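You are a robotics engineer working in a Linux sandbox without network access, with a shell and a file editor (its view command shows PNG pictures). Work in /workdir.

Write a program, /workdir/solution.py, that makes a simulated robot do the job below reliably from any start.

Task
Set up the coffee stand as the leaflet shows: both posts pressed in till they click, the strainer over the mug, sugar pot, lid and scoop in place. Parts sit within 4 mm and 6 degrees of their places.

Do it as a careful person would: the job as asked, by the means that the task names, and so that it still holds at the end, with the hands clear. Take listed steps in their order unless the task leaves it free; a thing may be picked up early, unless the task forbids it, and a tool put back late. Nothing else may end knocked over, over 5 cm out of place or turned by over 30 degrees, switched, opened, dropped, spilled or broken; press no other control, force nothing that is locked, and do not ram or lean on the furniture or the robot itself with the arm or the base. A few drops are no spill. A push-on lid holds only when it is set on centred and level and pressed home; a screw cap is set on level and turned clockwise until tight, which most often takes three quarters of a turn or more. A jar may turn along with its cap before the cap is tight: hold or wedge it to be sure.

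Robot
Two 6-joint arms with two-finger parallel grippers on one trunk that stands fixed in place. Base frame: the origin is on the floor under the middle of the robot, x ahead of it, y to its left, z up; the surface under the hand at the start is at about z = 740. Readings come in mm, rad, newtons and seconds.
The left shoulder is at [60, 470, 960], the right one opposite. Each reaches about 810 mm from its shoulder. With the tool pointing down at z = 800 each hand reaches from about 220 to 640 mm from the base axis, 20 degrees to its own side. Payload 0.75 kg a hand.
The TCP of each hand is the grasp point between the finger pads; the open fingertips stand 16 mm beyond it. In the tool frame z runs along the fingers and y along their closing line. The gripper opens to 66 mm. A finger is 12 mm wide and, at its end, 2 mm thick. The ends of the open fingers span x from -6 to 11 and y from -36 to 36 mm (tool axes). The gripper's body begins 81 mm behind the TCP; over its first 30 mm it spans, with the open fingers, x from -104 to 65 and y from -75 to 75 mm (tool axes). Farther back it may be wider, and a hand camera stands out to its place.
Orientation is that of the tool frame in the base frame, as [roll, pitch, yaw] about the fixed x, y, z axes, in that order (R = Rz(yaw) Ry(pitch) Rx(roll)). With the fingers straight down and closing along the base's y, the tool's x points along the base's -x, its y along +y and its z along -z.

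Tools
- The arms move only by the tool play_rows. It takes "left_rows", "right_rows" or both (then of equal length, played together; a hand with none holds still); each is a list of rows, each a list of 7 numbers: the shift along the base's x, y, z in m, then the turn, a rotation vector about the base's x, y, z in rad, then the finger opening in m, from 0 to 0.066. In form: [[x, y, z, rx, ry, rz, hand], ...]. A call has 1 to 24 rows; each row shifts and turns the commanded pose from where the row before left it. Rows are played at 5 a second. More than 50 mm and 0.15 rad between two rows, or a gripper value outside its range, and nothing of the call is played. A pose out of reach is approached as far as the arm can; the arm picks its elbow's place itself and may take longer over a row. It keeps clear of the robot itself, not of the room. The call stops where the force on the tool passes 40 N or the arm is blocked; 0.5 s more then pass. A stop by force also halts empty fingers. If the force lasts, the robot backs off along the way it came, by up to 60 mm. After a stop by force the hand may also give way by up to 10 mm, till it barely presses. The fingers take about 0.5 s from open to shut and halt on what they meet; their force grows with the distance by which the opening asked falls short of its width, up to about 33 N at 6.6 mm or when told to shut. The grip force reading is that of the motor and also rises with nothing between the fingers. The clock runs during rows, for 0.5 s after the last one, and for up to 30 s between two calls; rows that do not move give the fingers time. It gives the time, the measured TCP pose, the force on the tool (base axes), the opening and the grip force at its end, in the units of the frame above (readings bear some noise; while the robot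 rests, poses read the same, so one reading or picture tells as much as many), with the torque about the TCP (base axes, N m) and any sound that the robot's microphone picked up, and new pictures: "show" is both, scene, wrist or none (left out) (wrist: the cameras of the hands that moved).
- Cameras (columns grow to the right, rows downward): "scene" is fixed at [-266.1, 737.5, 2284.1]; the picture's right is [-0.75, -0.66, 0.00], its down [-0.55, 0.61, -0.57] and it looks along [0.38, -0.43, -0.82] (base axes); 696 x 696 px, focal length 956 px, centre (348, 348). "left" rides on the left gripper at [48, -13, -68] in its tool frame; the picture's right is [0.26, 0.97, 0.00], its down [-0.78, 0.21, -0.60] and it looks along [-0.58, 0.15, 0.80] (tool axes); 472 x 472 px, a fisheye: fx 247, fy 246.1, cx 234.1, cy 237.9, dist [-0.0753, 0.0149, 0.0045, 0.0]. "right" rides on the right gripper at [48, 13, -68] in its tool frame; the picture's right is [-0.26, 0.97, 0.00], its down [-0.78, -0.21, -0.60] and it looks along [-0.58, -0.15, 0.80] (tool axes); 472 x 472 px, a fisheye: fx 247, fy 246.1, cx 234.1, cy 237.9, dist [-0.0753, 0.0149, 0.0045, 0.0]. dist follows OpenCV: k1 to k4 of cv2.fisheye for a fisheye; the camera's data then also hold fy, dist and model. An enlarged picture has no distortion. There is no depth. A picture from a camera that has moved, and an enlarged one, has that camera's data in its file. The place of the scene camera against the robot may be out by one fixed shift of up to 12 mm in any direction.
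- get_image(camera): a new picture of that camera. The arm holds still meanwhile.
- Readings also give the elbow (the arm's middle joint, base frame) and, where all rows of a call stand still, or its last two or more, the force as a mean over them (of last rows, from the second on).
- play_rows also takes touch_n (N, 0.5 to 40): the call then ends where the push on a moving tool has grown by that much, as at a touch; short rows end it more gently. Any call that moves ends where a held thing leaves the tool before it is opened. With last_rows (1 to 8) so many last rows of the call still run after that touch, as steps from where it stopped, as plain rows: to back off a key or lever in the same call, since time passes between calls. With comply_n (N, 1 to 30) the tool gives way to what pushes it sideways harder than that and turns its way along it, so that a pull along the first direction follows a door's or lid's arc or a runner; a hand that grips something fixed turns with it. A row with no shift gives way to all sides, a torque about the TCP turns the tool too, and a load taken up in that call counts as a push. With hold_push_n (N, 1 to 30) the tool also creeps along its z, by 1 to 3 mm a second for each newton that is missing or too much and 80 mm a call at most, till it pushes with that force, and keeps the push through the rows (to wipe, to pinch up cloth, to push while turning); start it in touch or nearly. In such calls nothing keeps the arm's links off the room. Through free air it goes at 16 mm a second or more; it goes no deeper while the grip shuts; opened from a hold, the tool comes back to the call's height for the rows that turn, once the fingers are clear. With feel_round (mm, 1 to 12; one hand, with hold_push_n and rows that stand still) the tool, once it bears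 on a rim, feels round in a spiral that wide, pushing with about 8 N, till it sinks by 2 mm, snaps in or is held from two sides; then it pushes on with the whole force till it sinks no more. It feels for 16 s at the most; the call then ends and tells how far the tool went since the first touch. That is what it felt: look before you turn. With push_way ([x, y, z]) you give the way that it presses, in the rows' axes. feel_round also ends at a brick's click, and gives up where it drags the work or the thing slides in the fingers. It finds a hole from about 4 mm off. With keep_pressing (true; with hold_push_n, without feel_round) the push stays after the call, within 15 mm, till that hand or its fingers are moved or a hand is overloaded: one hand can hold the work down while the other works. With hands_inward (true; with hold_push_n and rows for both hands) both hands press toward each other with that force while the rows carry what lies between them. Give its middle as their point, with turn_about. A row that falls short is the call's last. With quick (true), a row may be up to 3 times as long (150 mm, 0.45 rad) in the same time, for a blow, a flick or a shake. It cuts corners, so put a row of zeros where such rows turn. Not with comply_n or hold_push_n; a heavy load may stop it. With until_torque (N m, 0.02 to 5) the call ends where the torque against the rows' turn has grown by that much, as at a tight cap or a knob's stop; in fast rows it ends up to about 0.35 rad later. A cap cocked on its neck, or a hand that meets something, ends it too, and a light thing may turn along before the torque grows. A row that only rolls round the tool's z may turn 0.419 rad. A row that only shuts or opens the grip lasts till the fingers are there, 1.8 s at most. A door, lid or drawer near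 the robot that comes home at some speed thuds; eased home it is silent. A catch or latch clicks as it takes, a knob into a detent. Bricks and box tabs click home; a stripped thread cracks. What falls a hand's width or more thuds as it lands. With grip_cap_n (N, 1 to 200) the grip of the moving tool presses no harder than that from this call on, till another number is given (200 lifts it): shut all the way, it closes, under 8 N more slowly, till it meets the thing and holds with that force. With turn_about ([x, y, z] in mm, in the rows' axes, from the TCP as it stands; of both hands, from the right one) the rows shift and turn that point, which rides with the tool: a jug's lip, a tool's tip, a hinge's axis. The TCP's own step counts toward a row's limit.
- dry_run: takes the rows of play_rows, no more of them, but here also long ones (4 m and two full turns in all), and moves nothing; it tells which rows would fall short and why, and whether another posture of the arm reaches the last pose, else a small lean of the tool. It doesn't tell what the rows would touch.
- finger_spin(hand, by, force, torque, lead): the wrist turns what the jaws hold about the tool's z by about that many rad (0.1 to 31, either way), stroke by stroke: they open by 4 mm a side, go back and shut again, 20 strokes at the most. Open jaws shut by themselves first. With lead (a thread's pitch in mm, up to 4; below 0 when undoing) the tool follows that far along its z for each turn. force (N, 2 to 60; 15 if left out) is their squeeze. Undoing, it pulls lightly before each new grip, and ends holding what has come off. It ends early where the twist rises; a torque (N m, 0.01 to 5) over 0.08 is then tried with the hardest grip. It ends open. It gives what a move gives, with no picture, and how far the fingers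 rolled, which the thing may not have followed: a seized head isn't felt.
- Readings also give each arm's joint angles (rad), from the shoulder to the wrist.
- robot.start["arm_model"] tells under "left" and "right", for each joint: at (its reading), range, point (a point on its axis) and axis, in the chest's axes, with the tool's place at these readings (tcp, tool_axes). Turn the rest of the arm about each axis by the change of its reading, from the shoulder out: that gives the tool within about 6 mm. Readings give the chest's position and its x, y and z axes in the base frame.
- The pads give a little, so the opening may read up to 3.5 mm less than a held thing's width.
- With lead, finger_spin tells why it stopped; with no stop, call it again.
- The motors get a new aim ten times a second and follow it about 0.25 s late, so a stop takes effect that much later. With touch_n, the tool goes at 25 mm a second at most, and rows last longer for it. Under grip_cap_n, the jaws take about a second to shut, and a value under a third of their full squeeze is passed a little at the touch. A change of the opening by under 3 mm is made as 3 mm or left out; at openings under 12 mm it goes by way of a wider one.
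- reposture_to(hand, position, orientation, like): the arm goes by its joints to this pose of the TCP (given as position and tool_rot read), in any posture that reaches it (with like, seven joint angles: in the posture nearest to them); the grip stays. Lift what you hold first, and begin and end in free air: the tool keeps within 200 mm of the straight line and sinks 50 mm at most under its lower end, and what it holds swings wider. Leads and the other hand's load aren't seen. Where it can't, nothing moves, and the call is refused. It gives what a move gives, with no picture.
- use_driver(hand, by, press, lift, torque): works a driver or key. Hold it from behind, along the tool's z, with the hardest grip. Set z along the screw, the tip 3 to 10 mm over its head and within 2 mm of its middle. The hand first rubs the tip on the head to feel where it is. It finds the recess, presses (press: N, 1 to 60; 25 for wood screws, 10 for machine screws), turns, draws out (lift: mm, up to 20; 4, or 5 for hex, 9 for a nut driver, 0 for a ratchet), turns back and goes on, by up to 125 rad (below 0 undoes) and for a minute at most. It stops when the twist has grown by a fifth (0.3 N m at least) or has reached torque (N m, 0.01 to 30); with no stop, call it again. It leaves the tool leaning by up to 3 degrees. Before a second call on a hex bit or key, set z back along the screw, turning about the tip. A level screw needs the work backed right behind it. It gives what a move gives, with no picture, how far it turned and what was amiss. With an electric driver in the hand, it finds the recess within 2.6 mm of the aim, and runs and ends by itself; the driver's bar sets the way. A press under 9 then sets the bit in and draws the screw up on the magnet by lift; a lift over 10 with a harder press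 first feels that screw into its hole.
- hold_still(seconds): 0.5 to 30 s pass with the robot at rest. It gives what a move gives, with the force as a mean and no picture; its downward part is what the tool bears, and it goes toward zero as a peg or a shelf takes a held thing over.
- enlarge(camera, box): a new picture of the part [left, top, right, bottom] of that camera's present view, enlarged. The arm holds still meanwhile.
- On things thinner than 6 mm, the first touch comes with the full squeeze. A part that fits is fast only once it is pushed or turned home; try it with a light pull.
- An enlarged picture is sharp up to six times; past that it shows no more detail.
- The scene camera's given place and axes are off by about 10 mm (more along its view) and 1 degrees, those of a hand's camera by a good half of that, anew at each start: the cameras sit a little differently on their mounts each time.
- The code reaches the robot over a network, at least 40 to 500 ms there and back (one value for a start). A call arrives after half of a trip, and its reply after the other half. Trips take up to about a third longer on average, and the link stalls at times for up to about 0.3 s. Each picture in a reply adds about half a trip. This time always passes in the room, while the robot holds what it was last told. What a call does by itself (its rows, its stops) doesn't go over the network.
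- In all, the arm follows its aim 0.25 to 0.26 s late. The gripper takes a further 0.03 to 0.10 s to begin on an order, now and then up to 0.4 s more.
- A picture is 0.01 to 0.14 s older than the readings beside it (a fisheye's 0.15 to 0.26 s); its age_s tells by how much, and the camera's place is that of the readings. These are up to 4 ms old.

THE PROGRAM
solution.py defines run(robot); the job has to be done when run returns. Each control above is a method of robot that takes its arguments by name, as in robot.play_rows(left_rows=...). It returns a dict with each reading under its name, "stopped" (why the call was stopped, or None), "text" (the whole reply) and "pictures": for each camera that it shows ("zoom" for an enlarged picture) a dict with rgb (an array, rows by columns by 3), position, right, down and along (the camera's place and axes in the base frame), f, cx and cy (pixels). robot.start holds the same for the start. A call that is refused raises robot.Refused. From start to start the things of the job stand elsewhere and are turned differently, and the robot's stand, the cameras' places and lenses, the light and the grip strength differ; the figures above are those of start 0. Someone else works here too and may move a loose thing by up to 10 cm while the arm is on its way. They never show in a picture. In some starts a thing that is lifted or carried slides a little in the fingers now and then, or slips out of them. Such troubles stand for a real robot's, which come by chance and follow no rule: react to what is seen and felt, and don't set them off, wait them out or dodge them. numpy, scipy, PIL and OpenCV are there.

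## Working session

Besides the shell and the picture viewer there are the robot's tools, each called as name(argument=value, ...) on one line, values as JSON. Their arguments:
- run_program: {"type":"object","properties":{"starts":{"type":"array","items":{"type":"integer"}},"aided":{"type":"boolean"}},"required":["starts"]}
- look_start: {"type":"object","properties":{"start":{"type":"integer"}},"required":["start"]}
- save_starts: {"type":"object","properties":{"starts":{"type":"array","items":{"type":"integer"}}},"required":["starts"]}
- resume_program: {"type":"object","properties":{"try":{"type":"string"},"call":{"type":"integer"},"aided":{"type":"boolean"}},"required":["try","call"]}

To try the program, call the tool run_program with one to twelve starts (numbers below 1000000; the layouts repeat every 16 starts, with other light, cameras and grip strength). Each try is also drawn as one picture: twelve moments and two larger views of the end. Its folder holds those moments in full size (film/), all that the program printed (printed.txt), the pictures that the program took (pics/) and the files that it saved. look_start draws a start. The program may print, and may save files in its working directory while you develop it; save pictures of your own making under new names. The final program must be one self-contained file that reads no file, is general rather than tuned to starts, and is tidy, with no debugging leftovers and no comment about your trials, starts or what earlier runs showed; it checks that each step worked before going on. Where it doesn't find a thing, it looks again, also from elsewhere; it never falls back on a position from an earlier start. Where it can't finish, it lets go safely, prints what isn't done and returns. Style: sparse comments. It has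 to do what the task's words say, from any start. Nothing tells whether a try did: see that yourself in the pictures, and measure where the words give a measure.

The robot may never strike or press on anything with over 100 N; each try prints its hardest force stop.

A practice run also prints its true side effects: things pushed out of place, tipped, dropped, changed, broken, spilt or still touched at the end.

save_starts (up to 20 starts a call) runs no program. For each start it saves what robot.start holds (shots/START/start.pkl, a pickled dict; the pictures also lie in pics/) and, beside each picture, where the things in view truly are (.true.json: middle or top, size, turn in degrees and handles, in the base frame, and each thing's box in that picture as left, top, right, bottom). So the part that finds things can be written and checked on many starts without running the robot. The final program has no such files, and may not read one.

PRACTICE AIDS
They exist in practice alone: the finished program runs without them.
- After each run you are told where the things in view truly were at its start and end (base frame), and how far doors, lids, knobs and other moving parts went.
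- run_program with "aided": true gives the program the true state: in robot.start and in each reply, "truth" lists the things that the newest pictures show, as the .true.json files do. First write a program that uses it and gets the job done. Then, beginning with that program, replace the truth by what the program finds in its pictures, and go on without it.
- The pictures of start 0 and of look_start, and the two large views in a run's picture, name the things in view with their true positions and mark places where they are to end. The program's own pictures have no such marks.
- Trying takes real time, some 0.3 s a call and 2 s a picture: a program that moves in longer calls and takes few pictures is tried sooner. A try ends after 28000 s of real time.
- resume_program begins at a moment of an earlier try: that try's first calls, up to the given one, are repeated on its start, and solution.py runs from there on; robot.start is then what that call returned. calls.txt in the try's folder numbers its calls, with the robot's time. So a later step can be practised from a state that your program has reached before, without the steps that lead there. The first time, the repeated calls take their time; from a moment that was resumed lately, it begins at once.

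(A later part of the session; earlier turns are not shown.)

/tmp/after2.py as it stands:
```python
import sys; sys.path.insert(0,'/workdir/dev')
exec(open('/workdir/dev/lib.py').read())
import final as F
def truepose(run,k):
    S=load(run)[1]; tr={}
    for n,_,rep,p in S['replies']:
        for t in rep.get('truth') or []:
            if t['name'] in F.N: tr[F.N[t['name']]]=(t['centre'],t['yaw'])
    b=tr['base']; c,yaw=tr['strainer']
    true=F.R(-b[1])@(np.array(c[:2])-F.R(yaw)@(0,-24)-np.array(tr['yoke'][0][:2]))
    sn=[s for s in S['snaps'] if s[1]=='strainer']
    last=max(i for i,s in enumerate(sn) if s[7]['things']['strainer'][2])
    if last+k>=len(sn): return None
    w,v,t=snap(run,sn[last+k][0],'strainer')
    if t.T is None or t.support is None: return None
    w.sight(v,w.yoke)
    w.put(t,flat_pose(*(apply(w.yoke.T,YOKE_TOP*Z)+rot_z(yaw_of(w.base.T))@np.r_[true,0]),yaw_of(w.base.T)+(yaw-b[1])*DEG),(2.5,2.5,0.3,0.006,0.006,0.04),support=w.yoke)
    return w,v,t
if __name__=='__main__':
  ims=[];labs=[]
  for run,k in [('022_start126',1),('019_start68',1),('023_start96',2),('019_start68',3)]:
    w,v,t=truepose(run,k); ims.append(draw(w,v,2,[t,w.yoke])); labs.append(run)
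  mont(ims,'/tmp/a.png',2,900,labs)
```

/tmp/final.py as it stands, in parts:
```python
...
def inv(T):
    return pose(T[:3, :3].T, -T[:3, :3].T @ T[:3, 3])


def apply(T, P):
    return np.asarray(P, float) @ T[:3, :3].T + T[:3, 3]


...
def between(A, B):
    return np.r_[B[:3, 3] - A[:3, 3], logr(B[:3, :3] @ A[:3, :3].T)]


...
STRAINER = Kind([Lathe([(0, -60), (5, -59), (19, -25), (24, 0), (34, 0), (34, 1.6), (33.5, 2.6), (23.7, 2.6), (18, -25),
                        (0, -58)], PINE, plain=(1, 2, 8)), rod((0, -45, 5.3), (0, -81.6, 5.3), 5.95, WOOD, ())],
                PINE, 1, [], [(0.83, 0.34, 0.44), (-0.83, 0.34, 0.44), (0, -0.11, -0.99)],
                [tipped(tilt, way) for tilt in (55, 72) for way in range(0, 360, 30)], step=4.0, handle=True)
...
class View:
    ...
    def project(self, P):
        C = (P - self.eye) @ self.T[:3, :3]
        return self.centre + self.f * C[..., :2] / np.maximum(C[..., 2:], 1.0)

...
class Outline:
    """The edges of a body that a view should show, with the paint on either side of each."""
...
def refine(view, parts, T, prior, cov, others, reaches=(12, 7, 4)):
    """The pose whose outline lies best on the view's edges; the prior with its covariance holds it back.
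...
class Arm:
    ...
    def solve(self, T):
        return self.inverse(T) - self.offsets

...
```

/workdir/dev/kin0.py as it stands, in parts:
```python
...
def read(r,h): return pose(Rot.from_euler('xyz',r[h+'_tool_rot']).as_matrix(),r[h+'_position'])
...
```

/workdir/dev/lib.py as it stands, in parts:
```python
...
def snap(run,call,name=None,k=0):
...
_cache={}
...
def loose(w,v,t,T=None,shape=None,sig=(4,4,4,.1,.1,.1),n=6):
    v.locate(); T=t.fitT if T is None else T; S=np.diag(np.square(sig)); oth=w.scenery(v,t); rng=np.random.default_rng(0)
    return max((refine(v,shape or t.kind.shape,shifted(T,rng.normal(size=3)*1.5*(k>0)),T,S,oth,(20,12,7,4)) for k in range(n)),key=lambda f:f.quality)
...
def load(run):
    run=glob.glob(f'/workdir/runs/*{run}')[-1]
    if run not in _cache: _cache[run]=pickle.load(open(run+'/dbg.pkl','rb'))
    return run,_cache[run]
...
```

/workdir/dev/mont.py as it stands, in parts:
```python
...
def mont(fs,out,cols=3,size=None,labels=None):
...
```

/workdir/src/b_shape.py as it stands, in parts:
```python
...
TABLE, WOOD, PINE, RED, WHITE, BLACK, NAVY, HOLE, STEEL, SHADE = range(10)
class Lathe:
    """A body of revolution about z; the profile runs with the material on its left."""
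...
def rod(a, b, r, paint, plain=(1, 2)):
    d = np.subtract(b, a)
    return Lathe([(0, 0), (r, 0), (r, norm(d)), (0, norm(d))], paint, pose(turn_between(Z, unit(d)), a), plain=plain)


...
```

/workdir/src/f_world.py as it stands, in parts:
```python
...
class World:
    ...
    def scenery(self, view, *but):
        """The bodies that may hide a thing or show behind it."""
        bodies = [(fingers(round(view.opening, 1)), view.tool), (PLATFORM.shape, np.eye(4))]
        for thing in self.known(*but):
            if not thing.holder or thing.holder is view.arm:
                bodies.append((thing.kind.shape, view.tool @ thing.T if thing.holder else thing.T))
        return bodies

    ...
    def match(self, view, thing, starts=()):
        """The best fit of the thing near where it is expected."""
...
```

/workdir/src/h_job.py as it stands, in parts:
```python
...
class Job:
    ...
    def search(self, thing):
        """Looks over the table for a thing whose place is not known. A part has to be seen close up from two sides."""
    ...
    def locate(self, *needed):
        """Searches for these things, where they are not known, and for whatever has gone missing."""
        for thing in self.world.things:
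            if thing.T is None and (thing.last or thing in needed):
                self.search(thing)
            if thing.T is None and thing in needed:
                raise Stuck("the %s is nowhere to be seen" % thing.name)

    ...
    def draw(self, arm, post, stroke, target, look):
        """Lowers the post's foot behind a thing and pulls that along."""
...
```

View /tmp/a.png

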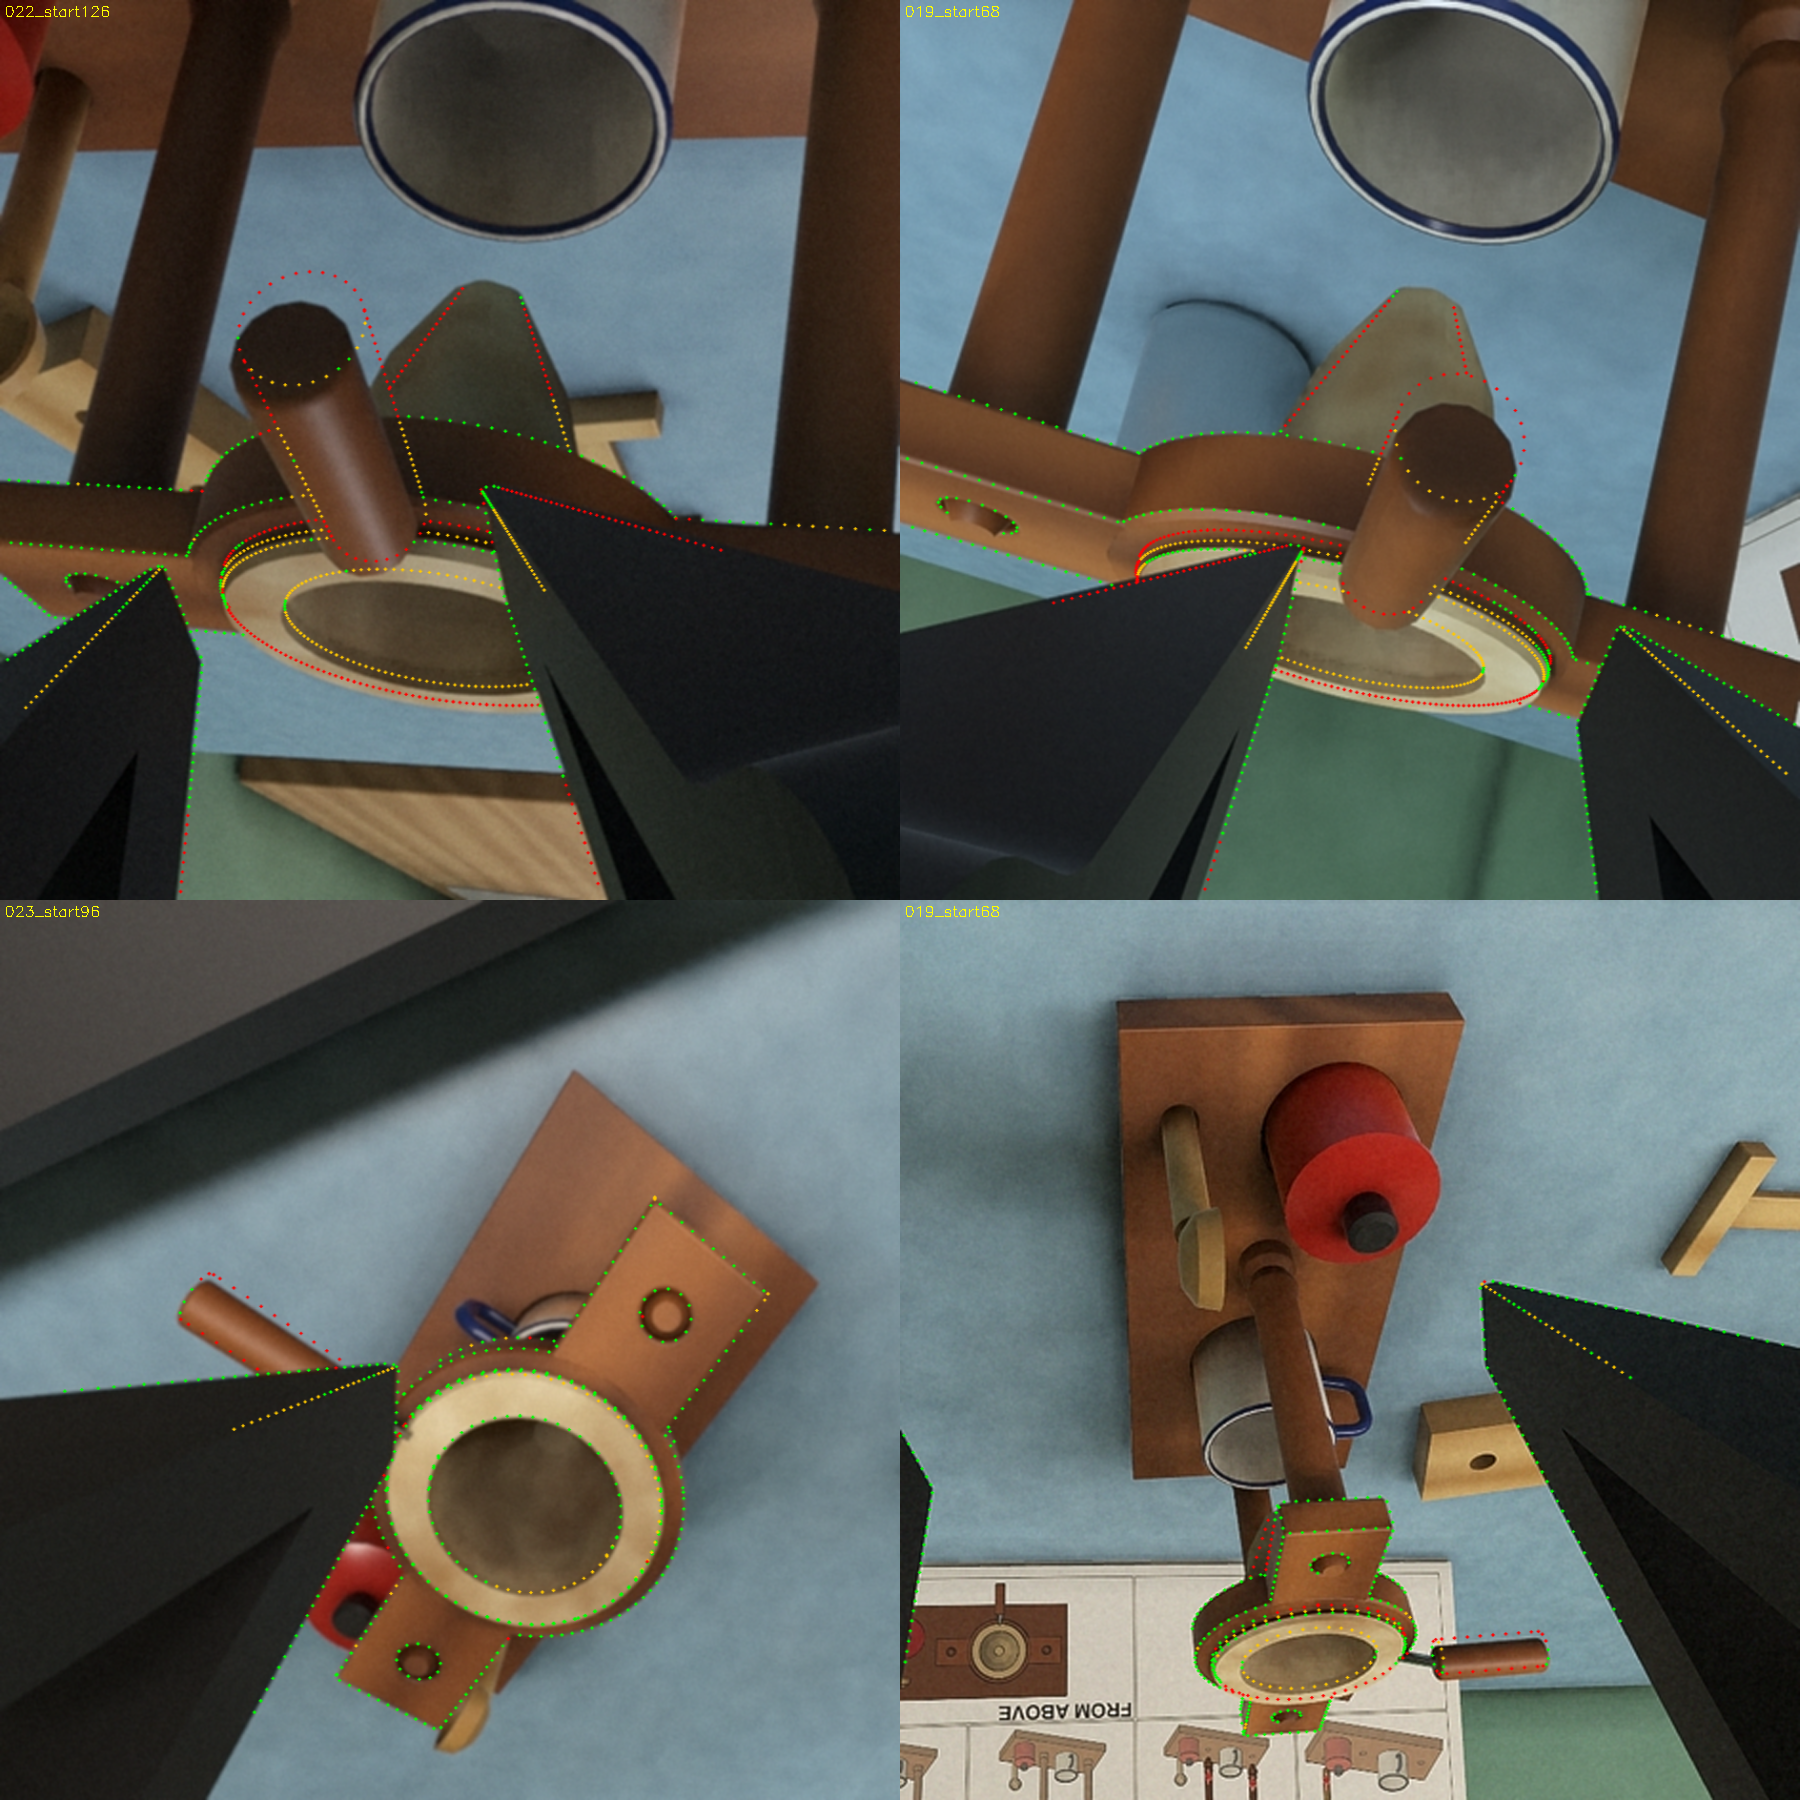

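```bash
cd /workdir; export OMP_NUM_THREADS=1 OPENBLAS_NUM_THREADS=1; cat src/b_shape.py | sed -n 1,155p; python3 - <<'E'
import json,glob,pickle
for s in (0,1,2):
  for f in glob.glob(f'/workdir/shots/{s}/pics/*scene*.true.json'):
    for t in json.load(open(f))['things']:
        if 'strainer' in t['name'] or 'yoke' in t['name']: print({k:v for k,v in t.items() if k!='box'})
S=pickle.load(open('/workdir/runs/023_start96/dbg.pkl','rb'))
for t in S['truth']:
    if 'strainer' in t['name'] or 'yoke' in t['name']: print(t)
E
```

```text
# ---------------------------------------------------------------- shapes

TABLE, WOOD, PINE, RED, WHITE, BLACK, NAVY, HOLE, STEEL, SHADE = range(10)


class Lathe:
    """A body of revolution about z; the profile runs with the material on its left."""

    def __init__(self, profile, paint, at=None, plain=()):
        self.prof = np.array(profile, float)
        self.at = np.eye(4) if at is None else at
        self.paint, self.plain = np.broadcast_to(paint, len(profile) - 1), plain
        self.a, self.d = self.prof[:-1], np.diff(self.prof, axis=0)
        self.len2 = (self.d ** 2).sum(1)
        n = unit(self.d[:, ::-1] * [1, -1])
        n[np.abs(n[:, 0]) < 1e-4, 0] = 1e-4
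        self.n, self.c = n, (n * self.a).sum(1)
        lo, hi = self.prof[:, 1].min(), self.prof[:, 1].max()
        self.mid = np.array([0, 0, (lo + hi) / 2])
        self.radius = math.hypot(self.prof[:, 0].max(), (hi - lo) / 2)

    def hit(self, o, D):
        nr, nz = self.n.T
        e = self.c - nz * o[2]
        A = np.outer(D[:, 0] ** 2 + D[:, 1] ** 2, nr ** 2) - np.outer(D[:, 2] ** 2, nz ** 2) + 1e-15
        B = np.outer(D[:, :2] @ o[:2], nr ** 2) + np.outer(D[:, 2], e * nz)
        disc = B * B - A * (nr ** 2 * (o[:2] @ o[:2]) - e * e)
        root = np.sqrt(np.maximum(disc, 0))
        t = np.stack([(-B - root) / A, (-B + root) / A])
        z = o[2] + t * D[:, 2:]
        r = np.hypot(o[0] + t * D[:, :1], o[1] + t * D[:, 1:2])
        u = ((r - self.a[:, 0]) * self.d[:, 0] + (z - self.a[:, 1]) * self.d[:, 1]) / self.len2
        ok = (disc >= 0) & (t > 1) & (u >= 0) & (u <= 1) & (np.abs(nr * r + nz * z - self.c) < 0.05)
        t = np.where(ok, t, np.inf).min(0)
        k = t.argmin(1)
        t = t[np.arange(len(D)), k]
        out = unit(o[:2] + np.minimum(t, 1e4)[:, None] * D[:, :2])
        return t, self.paint[k], np.c_[out * nr[k, None], nz[k]]

    def edges(self, eye, step):
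        P, W = [], []
        for i, (r, z) in enumerate(self.prof):
            inner = 0 < i < len(self.n)
            if r < 0.5 or i in self.plain or (inner and self.n[i - 1] @ self.n[i] > 0.97
                                              and self.paint[i - 1] == self.paint[i]):
                continue
            a = np.linspace(0, 2 * PI, max(12, int(2 * PI * r / step)), endpoint=False)
            P.append(np.c_[r * np.cos(a), r * np.sin(a), z + 0 * a])
            W.append(np.c_[-np.sin(a), np.cos(a), 0 * a])
        far, way = math.hypot(eye[0], eye[1]) + 1e-9, math.atan2(eye[1], eye[0])
        for a, d, n, c in zip(self.a, self.d, self.n, self.c):
            cos = (c - n[1] * eye[2]) / (n[0] * far)
            if n[0] > 0.05 and abs(cos) < 1:
                count = max(1, int(norm(d) / step + 0.5))
                line = a + np.outer((np.arange(count) + 0.5) / count, d)
                for phi in (way - math.acos(cos), way + math.acos(cos)):
                    spread = np.array([[math.cos(phi), math.sin(phi), 0], [0, 0, 1]])
                    P.append(line @ spread)
                    W.append(np.tile(unit(d) @ spread, (count, 1)))
        return P, W

    def surface(self, step):
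        rings = [a + d * u for a, d in zip(self.a, self.d) for u in np.arange(0, 1, 1 / math.ceil(norm(d) / step))]
        turns = [np.linspace(0, 2 * PI, int(2 * PI * r / step) + 3, endpoint=False) for r, _ in rings]
        return np.vstack([np.c_[r * np.cos(a), r * np.sin(a), z + 0 * a] for (r, z), a in zip(rings, turns)])


class Block:
    """A convex body, with round holes (x, y, r, floor z) sunk along its z."""

    def __init__(self, corners, paint, holes=()):
        self.corners, self.at = np.array(corners, float), np.eye(4)
        self.paint, self.holes = paint, holes
        hull = ConvexHull(self.corners)
        eq = hull.equations
        self.planes = eq[np.unique(eq.round(5), axis=0, return_index=True)[1]]
        self.lines = sorted({tuple(sorted(np.delete(s, k))) for i, s in enumerate(hull.simplices) for k in range(3)
                             if eq[i, :3] @ eq[hull.neighbors[i, k], :3] < 0.9999})
        self.mid = (self.corners.min(0) + self.corners.max(0)) / 2
        self.radius = np.linalg.norm(self.corners - self.mid, axis=1).max()

    def hit(self, o, D):
        slope = D @ self.planes[:, :3].T + 1e-12
        t = -(self.planes[:, :3] @ o + self.planes[:, 3]) / slope
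        enter = np.where(slope < 0, t, -np.inf)
        k, near = enter.argmax(1), enter.max(1)
        ok = (near < np.where(slope > 0, t, np.inf).min(1)) & (near > 1)
        for x, y, r, _ in self.holes:
            ok &= np.hypot(o[0] + near * D[:, 0] - x, o[1] + near * D[:, 1] - y) > r
        return np.where(ok, near, np.inf), np.full(len(D), self.paint), self.planes[k, :3]

    def edges(self, eye, step):
        P, W = [], []
        for i, j in self.lines:
            a, d = self.corners[i], self.corners[j] - self.corners[i]
            count = max(1, int(norm(d) / step + 0.5))
            P.append(a + np.outer((np.arange(count) + 0.5) / count, d))
            W.append(np.tile(unit(d), (count, 1)))
        return P, W

    def surface(self, step):
        grid = np.arange(-self.radius, self.radius, step * 1.2)
        grid = np.stack(np.meshgrid(grid, grid, 0), -1).reshape(-1, 3)
        P = [self.corners] + self.edges(None, step)[0]
        for n, c in zip(self.planes[:, :3], self.planes[:, 3]):
            face = self.mid - n * (n @ self.mid + c) + grid @ turn_between(Z, n).T
            P.append(face[self.distance(face) < 1e-3])
        return np.vstack(P)

    def distance(self, P):
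        d = (P @ self.planes[:, :3].T + self.planes[:, 3]).max(1)
        for x, y, r, floor in self.holes:
            d = np.maximum(d, np.minimum(r - np.hypot(P[:, 0] - x, P[:, 1] - y), P[:, 2] - floor))
        return d


def box(x0, x1, y0, y1, z0, z1, paint, holes=()):
    parts = [Block(list(itertools.product((x0, x1), (y0, y1), (z0, z1))), paint, holes=holes)]
    for x, y, r, floor in holes:
        wall = [(r, z1), (r, max(floor, z0))] + [(0, floor)] * (floor > z0)
        deep = z1 - max(floor, z0) > r
        parts.append(Lathe(wall, HOLE if deep else paint, pose(p=(x, y, 0)), plain=(1,) * (deep and floor > z0)))
    return parts


def rod(a, b, r, paint, plain=(1, 2)):
    d = np.subtract(b, a)
    return Lathe([(0, 0), (r, 0), (r, norm(d)), (0, norm(d))], paint, pose(turn_between(Z, unit(d)), a), plain=plain)


def cast(bodies, eye, D):
    """First hits of rays on (parts, pose) bodies: distance, paint, normal and the body's number."""
    t = np.full(len(D), np.inf)
    paint, normal, owner = np.zeros(len(D), int), np.zeros((len(D), 3)), np.full(len(D), -1)
    for number, (parts, T) in enumerate(bodies):
        for part in parts:
            F = T @ part.at
            mid = apply(F, part.mid) - eye
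            near = np.flatnonzero(mid @ mid - np.maximum(D @ mid, 0) ** 2 < part.radius ** 2 + 1)
            if len(near):
                s, p, n = part.hit((eye - F[:3, 3]) @ F[:3, :3], D[near] @ F[:3, :3])
                first = s < t[near]
                k = near[first]
                t[k], paint[k], normal[k], owner[k] = s[first], p[first], n[first] @ F[:3, :3].T, number
    return t, paint, normal, owner


def edge_points(parts, eye, step):
    P, W = [], []
    for part in parts:
        p, w = part.edges(apply(inv(part.at), eye), step)
        if p:
            P.append(apply(part.at, np.vstack(p)))
            W.append(np.vstack(w) @ part.at[:3, :3].T)
    return np.vstack(P), np.vstack(W)
{'name': 'ring yoke', 'centre': [376.0, 293.0, 754.0], 'size': [152.0, 78.0, 12.0], 'yaw': -108.0, 'tilt': 12, 'foot_top_z': [736.0, 772.0]}
{'name': 'flannel strainer', 'centre': [518.0, -257.0, 796.0], 'size': [68.0, 116.0, 73.0], 'yaw': -43.0, 'tilt': 0, 'foot_top_z': [760.0, 833.0]}
{'name': 'strainer beaker', 'centre': [534.0, -239.0, 780.0], 'size': [64.0, 64.0, 80.0], 'yaw': -113.0, 'tilt': 0, 'foot_top_z': [740.0, 820.0]}
{'name': 'yoke rest', 'centre': [402.0, 258.0, 746.0], 'size': [102.0, 60.0, 12.0], 'yaw': -66.0, 'tilt': 0, 'foot_top_z': [740.0, 752.0]}
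{'name': 'ring yoke', 'centre': [315.0, 281.0, 746.0], 'size': [152.0, 78.0, 12.0], 'yaw': 144.0, 'tilt': 0, 'foot_top_z': [740.0, 752.0]}
{'name': 'flannel strainer', 'centre': [566.0, -243.0, 796.0], 'size': [68.0, 116.0, 73.0], 'yaw': -23.0, 'tilt': 0, 'foot_top_z': [760.0, 833.0]}
{'name': 'yoke rest', 'centre': [465.0, 300.0, 746.0], 'size': [102.0, 60.0, 12.0], 'yaw': -90.0, 'tilt': 0, 'foot_top_z': [740.0, 752.0]}
{'name': 'strainer beaker', 'centre': [576.0, -221.0, 780.0], 'size': [64.0, 64.0, 80.0], 'yaw': -93.0, 'tilt': 0, 'foot_top_z': [740.0, 820.0]}
{'name': 'ring yoke', 'centre': [403.0, 276.0, 754.0], 'size': [152.0, 78.0, 12.0], 'yaw': 163.0, 'tilt': 6, 'foot_top_z': [740.0, 768.0]}
{'name': 'flannel strainer', 'centre': [520.0, -166.0, 796.0], 'size': [68.0, 116.0, 73.0], 'yaw': -54.0, 'tilt': 0, 'foot_top_z': [760.0, 833.0]}
{'name': 'strainer beaker', 'centre': [539.0, -152.0, 780.0], 'size': [64.0, 64.0, 80.0], 'yaw': -124.0, 'tilt': 0, 'foot_top_z': [740.0, 820.0]}
{'name': 'ring yoke', 'centre': [303.0, 79.0, 900.0], 'size': [152.0, 78.0, 12.0], 'yaw': -58.0, 'tilt': 0, 'foot_top_z': [894.0, 906.0]}
{'name': 'flannel strainer', 'centre': [282.0, 66.0, 883.0], 'size': [68.0, 116.0, 73.0], 'yaw': -59.0, 'tilt': 0, 'foot_top_z': [846.0, 919.0]}
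```

```bash
cd /workdir; export OMP_NUM_THREADS=1 OPENBLAS_NUM_THREADS=1; cat > /tmp/a3.py <<'E'
exec(open('/tmp/after2.py').read().split("if __name__")[0])
ims=[];labs=[]
def crop(v,P,k=3,m=25):
    uv=v.project(P); a=np.clip(uv.min(0)-m,0,v.size).astype(int); b=np.clip(uv.max(0)+m,0,v.size).astype(int)
    im=v.raw[a[1]:b[1],a[0]:b[0],::-1]; im=(255*(im/255.)**0.6).astype(np.uint8); s=max(im.shape[:2]); o=np.zeros((s,s,3),np.uint8); o[:im.shape[0],:im.shape[1]]=im
    return cv2.resize(o,(900,900),interpolation=cv2.INTER_CUBIC)
for run,k in [('022_start142',1),('019_start78',1)]:
    w,v,t=truepose(run,k); ims.append(crop(v,t.cloud)); labs.append(run)
for run,c in [('023_start100',674),('023_start124',369)]:
    w,v,t=snap(run,c,'strainer'); ims.append(crop(v,apply(t.fitT,t.kind.cloud))); labs.append(run)
mont(ims,'/tmp/a.png',2,800,labs)
E
python3 /tmp/a3.py
```

```text
(no output)
```

View /tmp/a.png

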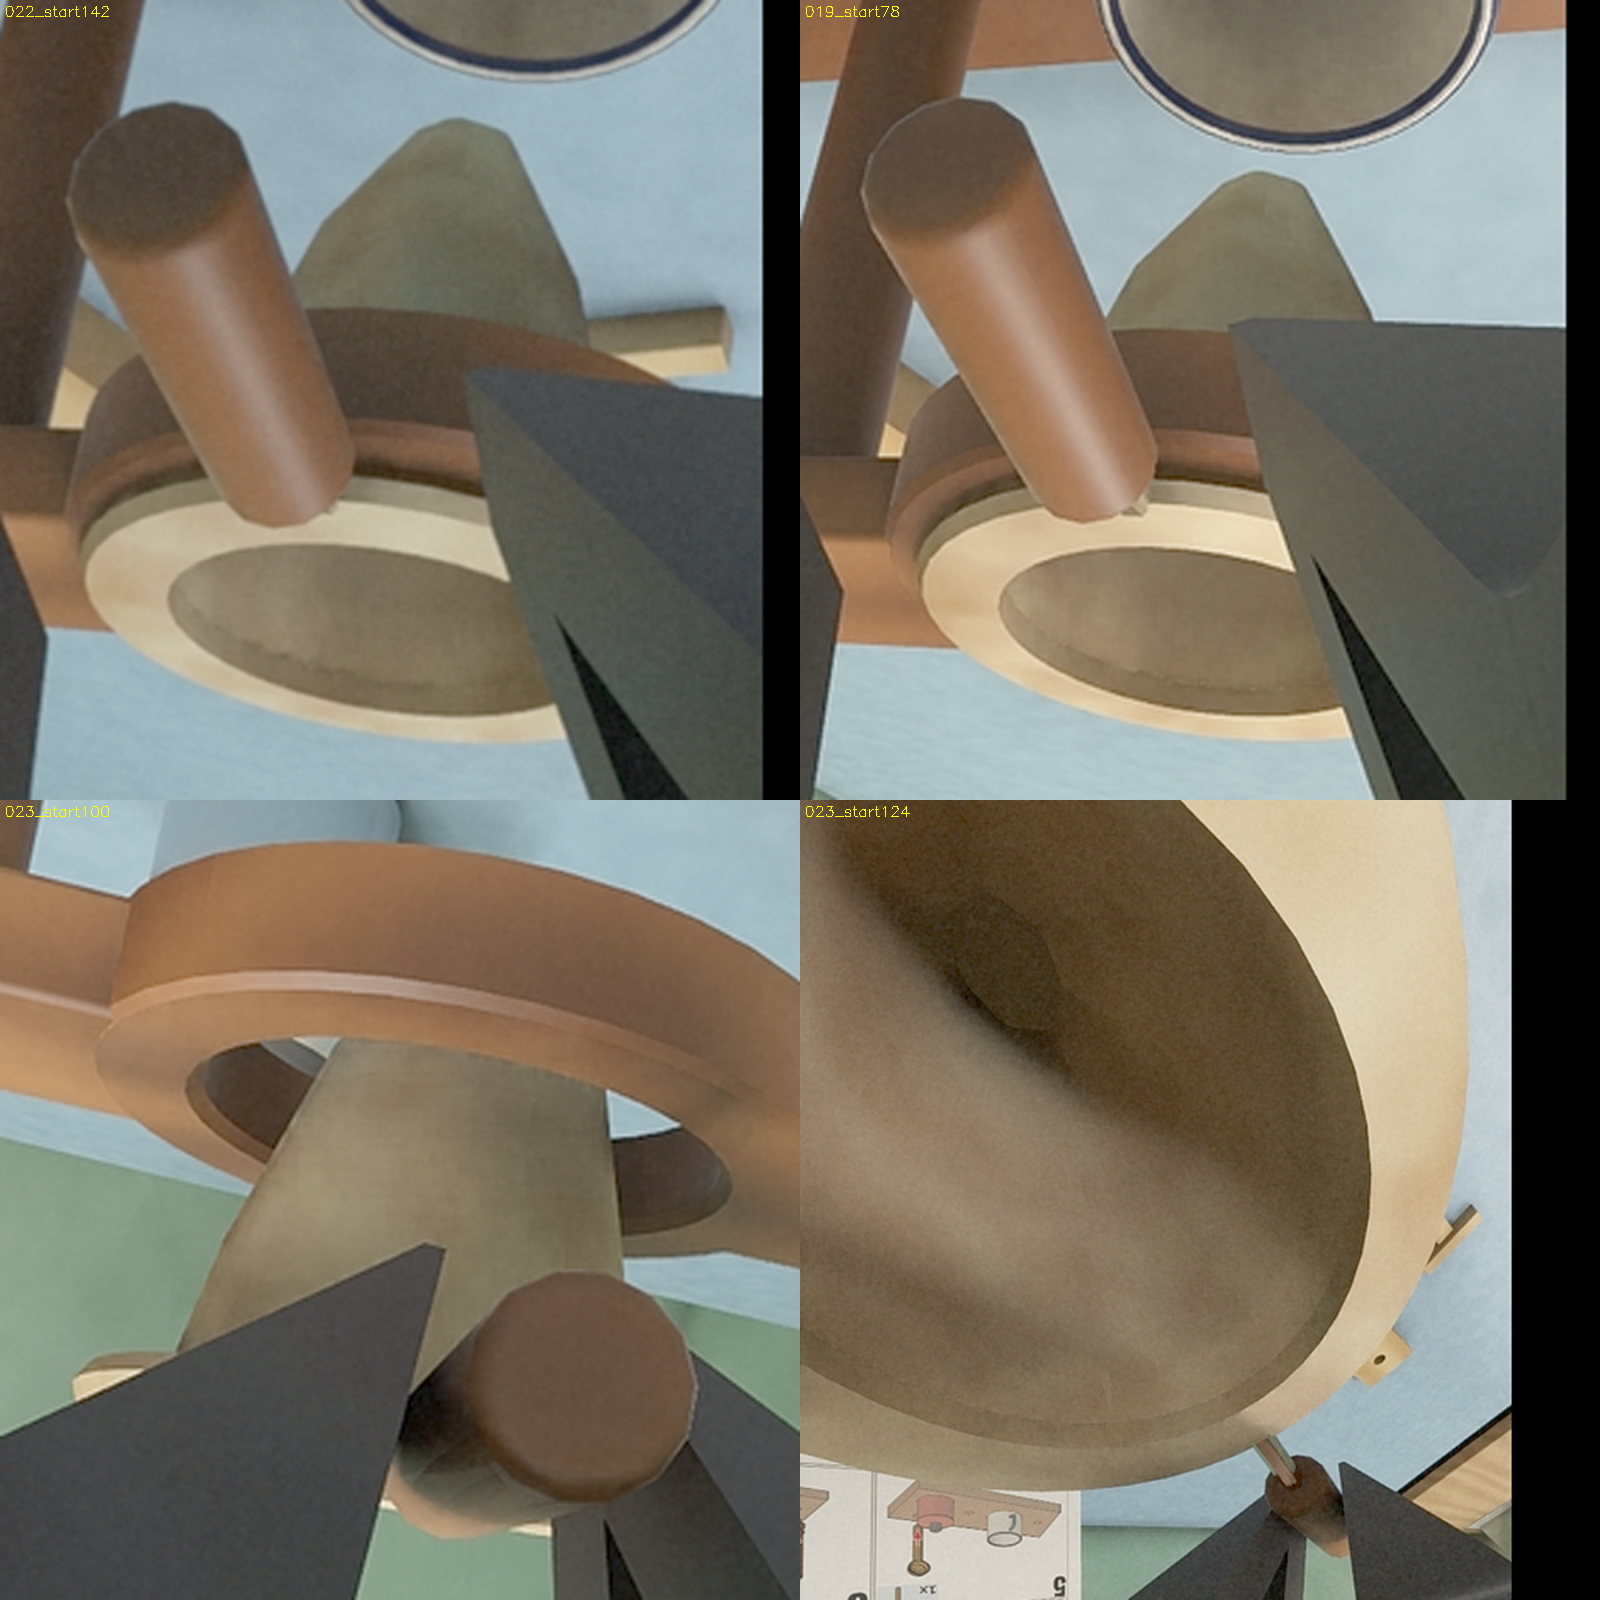

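```bash
cd /workdir; export OMP_NUM_THREADS=1 OPENBLAS_NUM_THREADS=1; cat > /tmp/fitst.py <<'E'
exec(open('/tmp/after2.py').read().split("if __name__")[0])
runs=[r.split('/')[-1] for p in ('023','022','019') for r in sorted(glob.glob(f'/workdir/runs/{p}*'))]
items=[]
for run in runs:
    x=truepose(run,1)
    if x and x[0].yoke.quality>0.8:
        w,v,t=x; v.locate(); items.append([run,'seat',v,w.scenery(v,t),t.T,np.diag(np.square([.7,.7,.25,.006,.006,.015])),t.T])
    S=load(run)[1]; sn=[s for s in S['snaps'] if s[1]=='strainer' and s[7]['things']['strainer'][2] and s[9]]
    calls=sorted({s[0] for s in sn})
    for c in calls[1:2]+calls[-4:-3]:
        w,v,t=snap(run,c,'strainer'); v.locate(); items.append([run,c,v,w.scenery(v,t),t.fitT,np.diag(np.square([2,2,2,.05,.05,.05])),t.fitT])
    _cache.clear()
print(len(items))
P=dict(ro=34,ri=23.7,zb=1.2,zt=4.2,rt=24.2,r3=22.5,z3=-15,r2=16.5,z2=-36,r1=6,z1=-56.5,hy0=-45,hy1=-81.8,hz0=7,hz1=7,hr=5.9,zi=0)
def shape(p):
    g=p.get
    return [Lathe([(0,-60),(g('r1'),g('z1')),(g('r2'),g('z2')),(g('r3'),g('z3')),(g('rt'),g('zb')),(g('ro'),g('zb')),(g('ro'),g('zt')),(g('ri'),g('zt')),(g('r3')-1,g('z3')),(g('r2')-1,g('z2')),(0,-58)],PINE,plain=(1,2,3,8,9)),rod((0,g('hy0'),g('hz0')),(0,g('hy1'),g('hz1')),g('hr'),WOOD,())]
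def score(sh,keep=False):
    tot=0;qs=[]
    for it in items:
        run,c,v,oth,prior,S,T=it
        f=refine(v,sh,T,prior,S,oth,(12,6,4) if keep else (5,))
        o=Outline(v,sh,f.T,oth)
        if len(o)<6: continue
        o.search(8); m,tr=o.match(f.T,3.); wt=o.weight**2
        s=(np.minimum(tr/o.weight/.45,1)/(1+(m/1.5)**2))@wt/wt.sum(); d=between(prior,f.T); s-=0.004*d@np.linalg.solve(S,d)
        tot+=s; qs.append(f.quality)
        if keep: it[6]=f.T
    return tot/len(items),np.mean(qs)
print('old',score(STRAINER.shape,True)); score(shape(P),True); print('new',score(shape(P),True),flush=True)
for it,step in enumerate((0.8,0.5,0.3)):
    best=score(shape(P))[0]
    for k in P:
        if k=='zi': continue
        st=step*(3 if k in('z1','z2','z3') else 0.5 if k in('ro','hr','ri') else 1)
        for sg in (1,-1):
            moved=False
            while True:
                Q=dict(P); Q[k]+=sg*st; s=score(shape(Q))[0]
                if s>best+1e-4: best,P,moved=s,Q,True
                else: break
            if moved: break
    print(score(shape(P),True),{k:round(v,2) for k,v in P.items()},flush=True)
E
time python3 /tmp/fitst.py
```

```text
87
old (np.float64(0.701512234518953), np.float64(0.8152267696923401))
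new (np.float64(0.6924470907681467), np.float64(0.8387268064409292))
(np.float64(0.7740258771242351), np.float64(0.8699912138559132)) {'ro': 33.6, 'ri': 24.1, 'zb': 1.2, 'zt': 4.2, 'rt': 26.6, 'r3': 22.5, 'z3': -15, 'r2': 18.1, 'z2': -36, 'r1': 7.6, 'z1': -56.5, 'hy0': -45, 'hy1': -81.8, 'hz0': 7, 'hz1': 7, 'hr': 5.9, 'zi': 0}
(np.float64(0.778431184462773), np.float64(0.8692496052917289)) {'ro': 33.35, 'ri': 24.1, 'zb': 1.2, 'zt': 4.2, 'rt': 26.6, 'r3': 22.0, 'z3': -15, 'r2': 18.6, 'z2': -36, 'r1': 8.1, 'z1': -56.5, 'hy0': -45, 'hy1': -81.8, 'hz0': 7, 'hz1': 7, 'hr': 5.9, 'zi': 0}
(np.float64(0.7831405429811683), np.float64(0.8726728489079197)) {'ro': 33.5, 'ri': 24.1, 'zb': 1.5, 'zt': 4.2, 'rt': 26.6, 'r3': 20.5, 'z3': -15, 'r2': 18.3, 'z2': -36, 'r1': 7.8, 'z1': -56.5, 'hy0': -45, 'hy1': -81.8, 'hz0': 7, 'hz1': 7, 'hr': 5.9, 'zi': 0}
real	6m15.532s
user	5m38.647s
sys	0m36.293s
```

```bash
cd /workdir; export OMP_NUM_THREADS=1 OPENBLAS_NUM_THREADS=1; cat > /tmp/a4.py <<'E'
exec(open('/tmp/after2.py').read().split("if __name__")[0])
sh=[Lathe([(0,-60),(7.8,-56.5),(18.3,-36),(22,-15),(26,1.4),(33.6,1.4),(33.6,4.2),(24.1,4.2),(21,-15),(17.3,-36),(0,-58)],PINE,plain=(1,2,3,8,9)),rod((0,-45,7),(0,-81.8,7),5.9,WOOD,())]
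STRAINER.shape=sh
ims=[];labs=[]
runs=[r.split('/')[-1] for p in ('023','022','019') for r in sorted(glob.glob(f'/workdir/runs/{p}*'))]
for run in runs:
    S=load(run)[1]; sn=[s for s in S['snaps'] if s[1]=='strainer' and s[7]['things']['strainer'][2] and s[9]]
    calls=sorted({s[0] for s in sn})
    w,v,t=snap(run,calls[0],'strainer'); v.locate(); e=apply(inv(t.fitT),v.eye); _cache.clear()
    el=math.degrees(math.atan2(e[2],math.hypot(e[0],e[1])))
    if el<35 and len(ims)<6:
        f=loose(w,v,t); t.T=inv(v.tool)@f.T; v.raw=(255*(v.raw/255.)**0.6).astype(np.uint8); ims.append(draw(w,v,2,[t])); labs.append(f'{run} {f.quality:.2f} {el:.0f}')
mont(ims,'/tmp/a.png',3,640,labs)
E
python3 /tmp/a4.py
```

```text
(no output)
```

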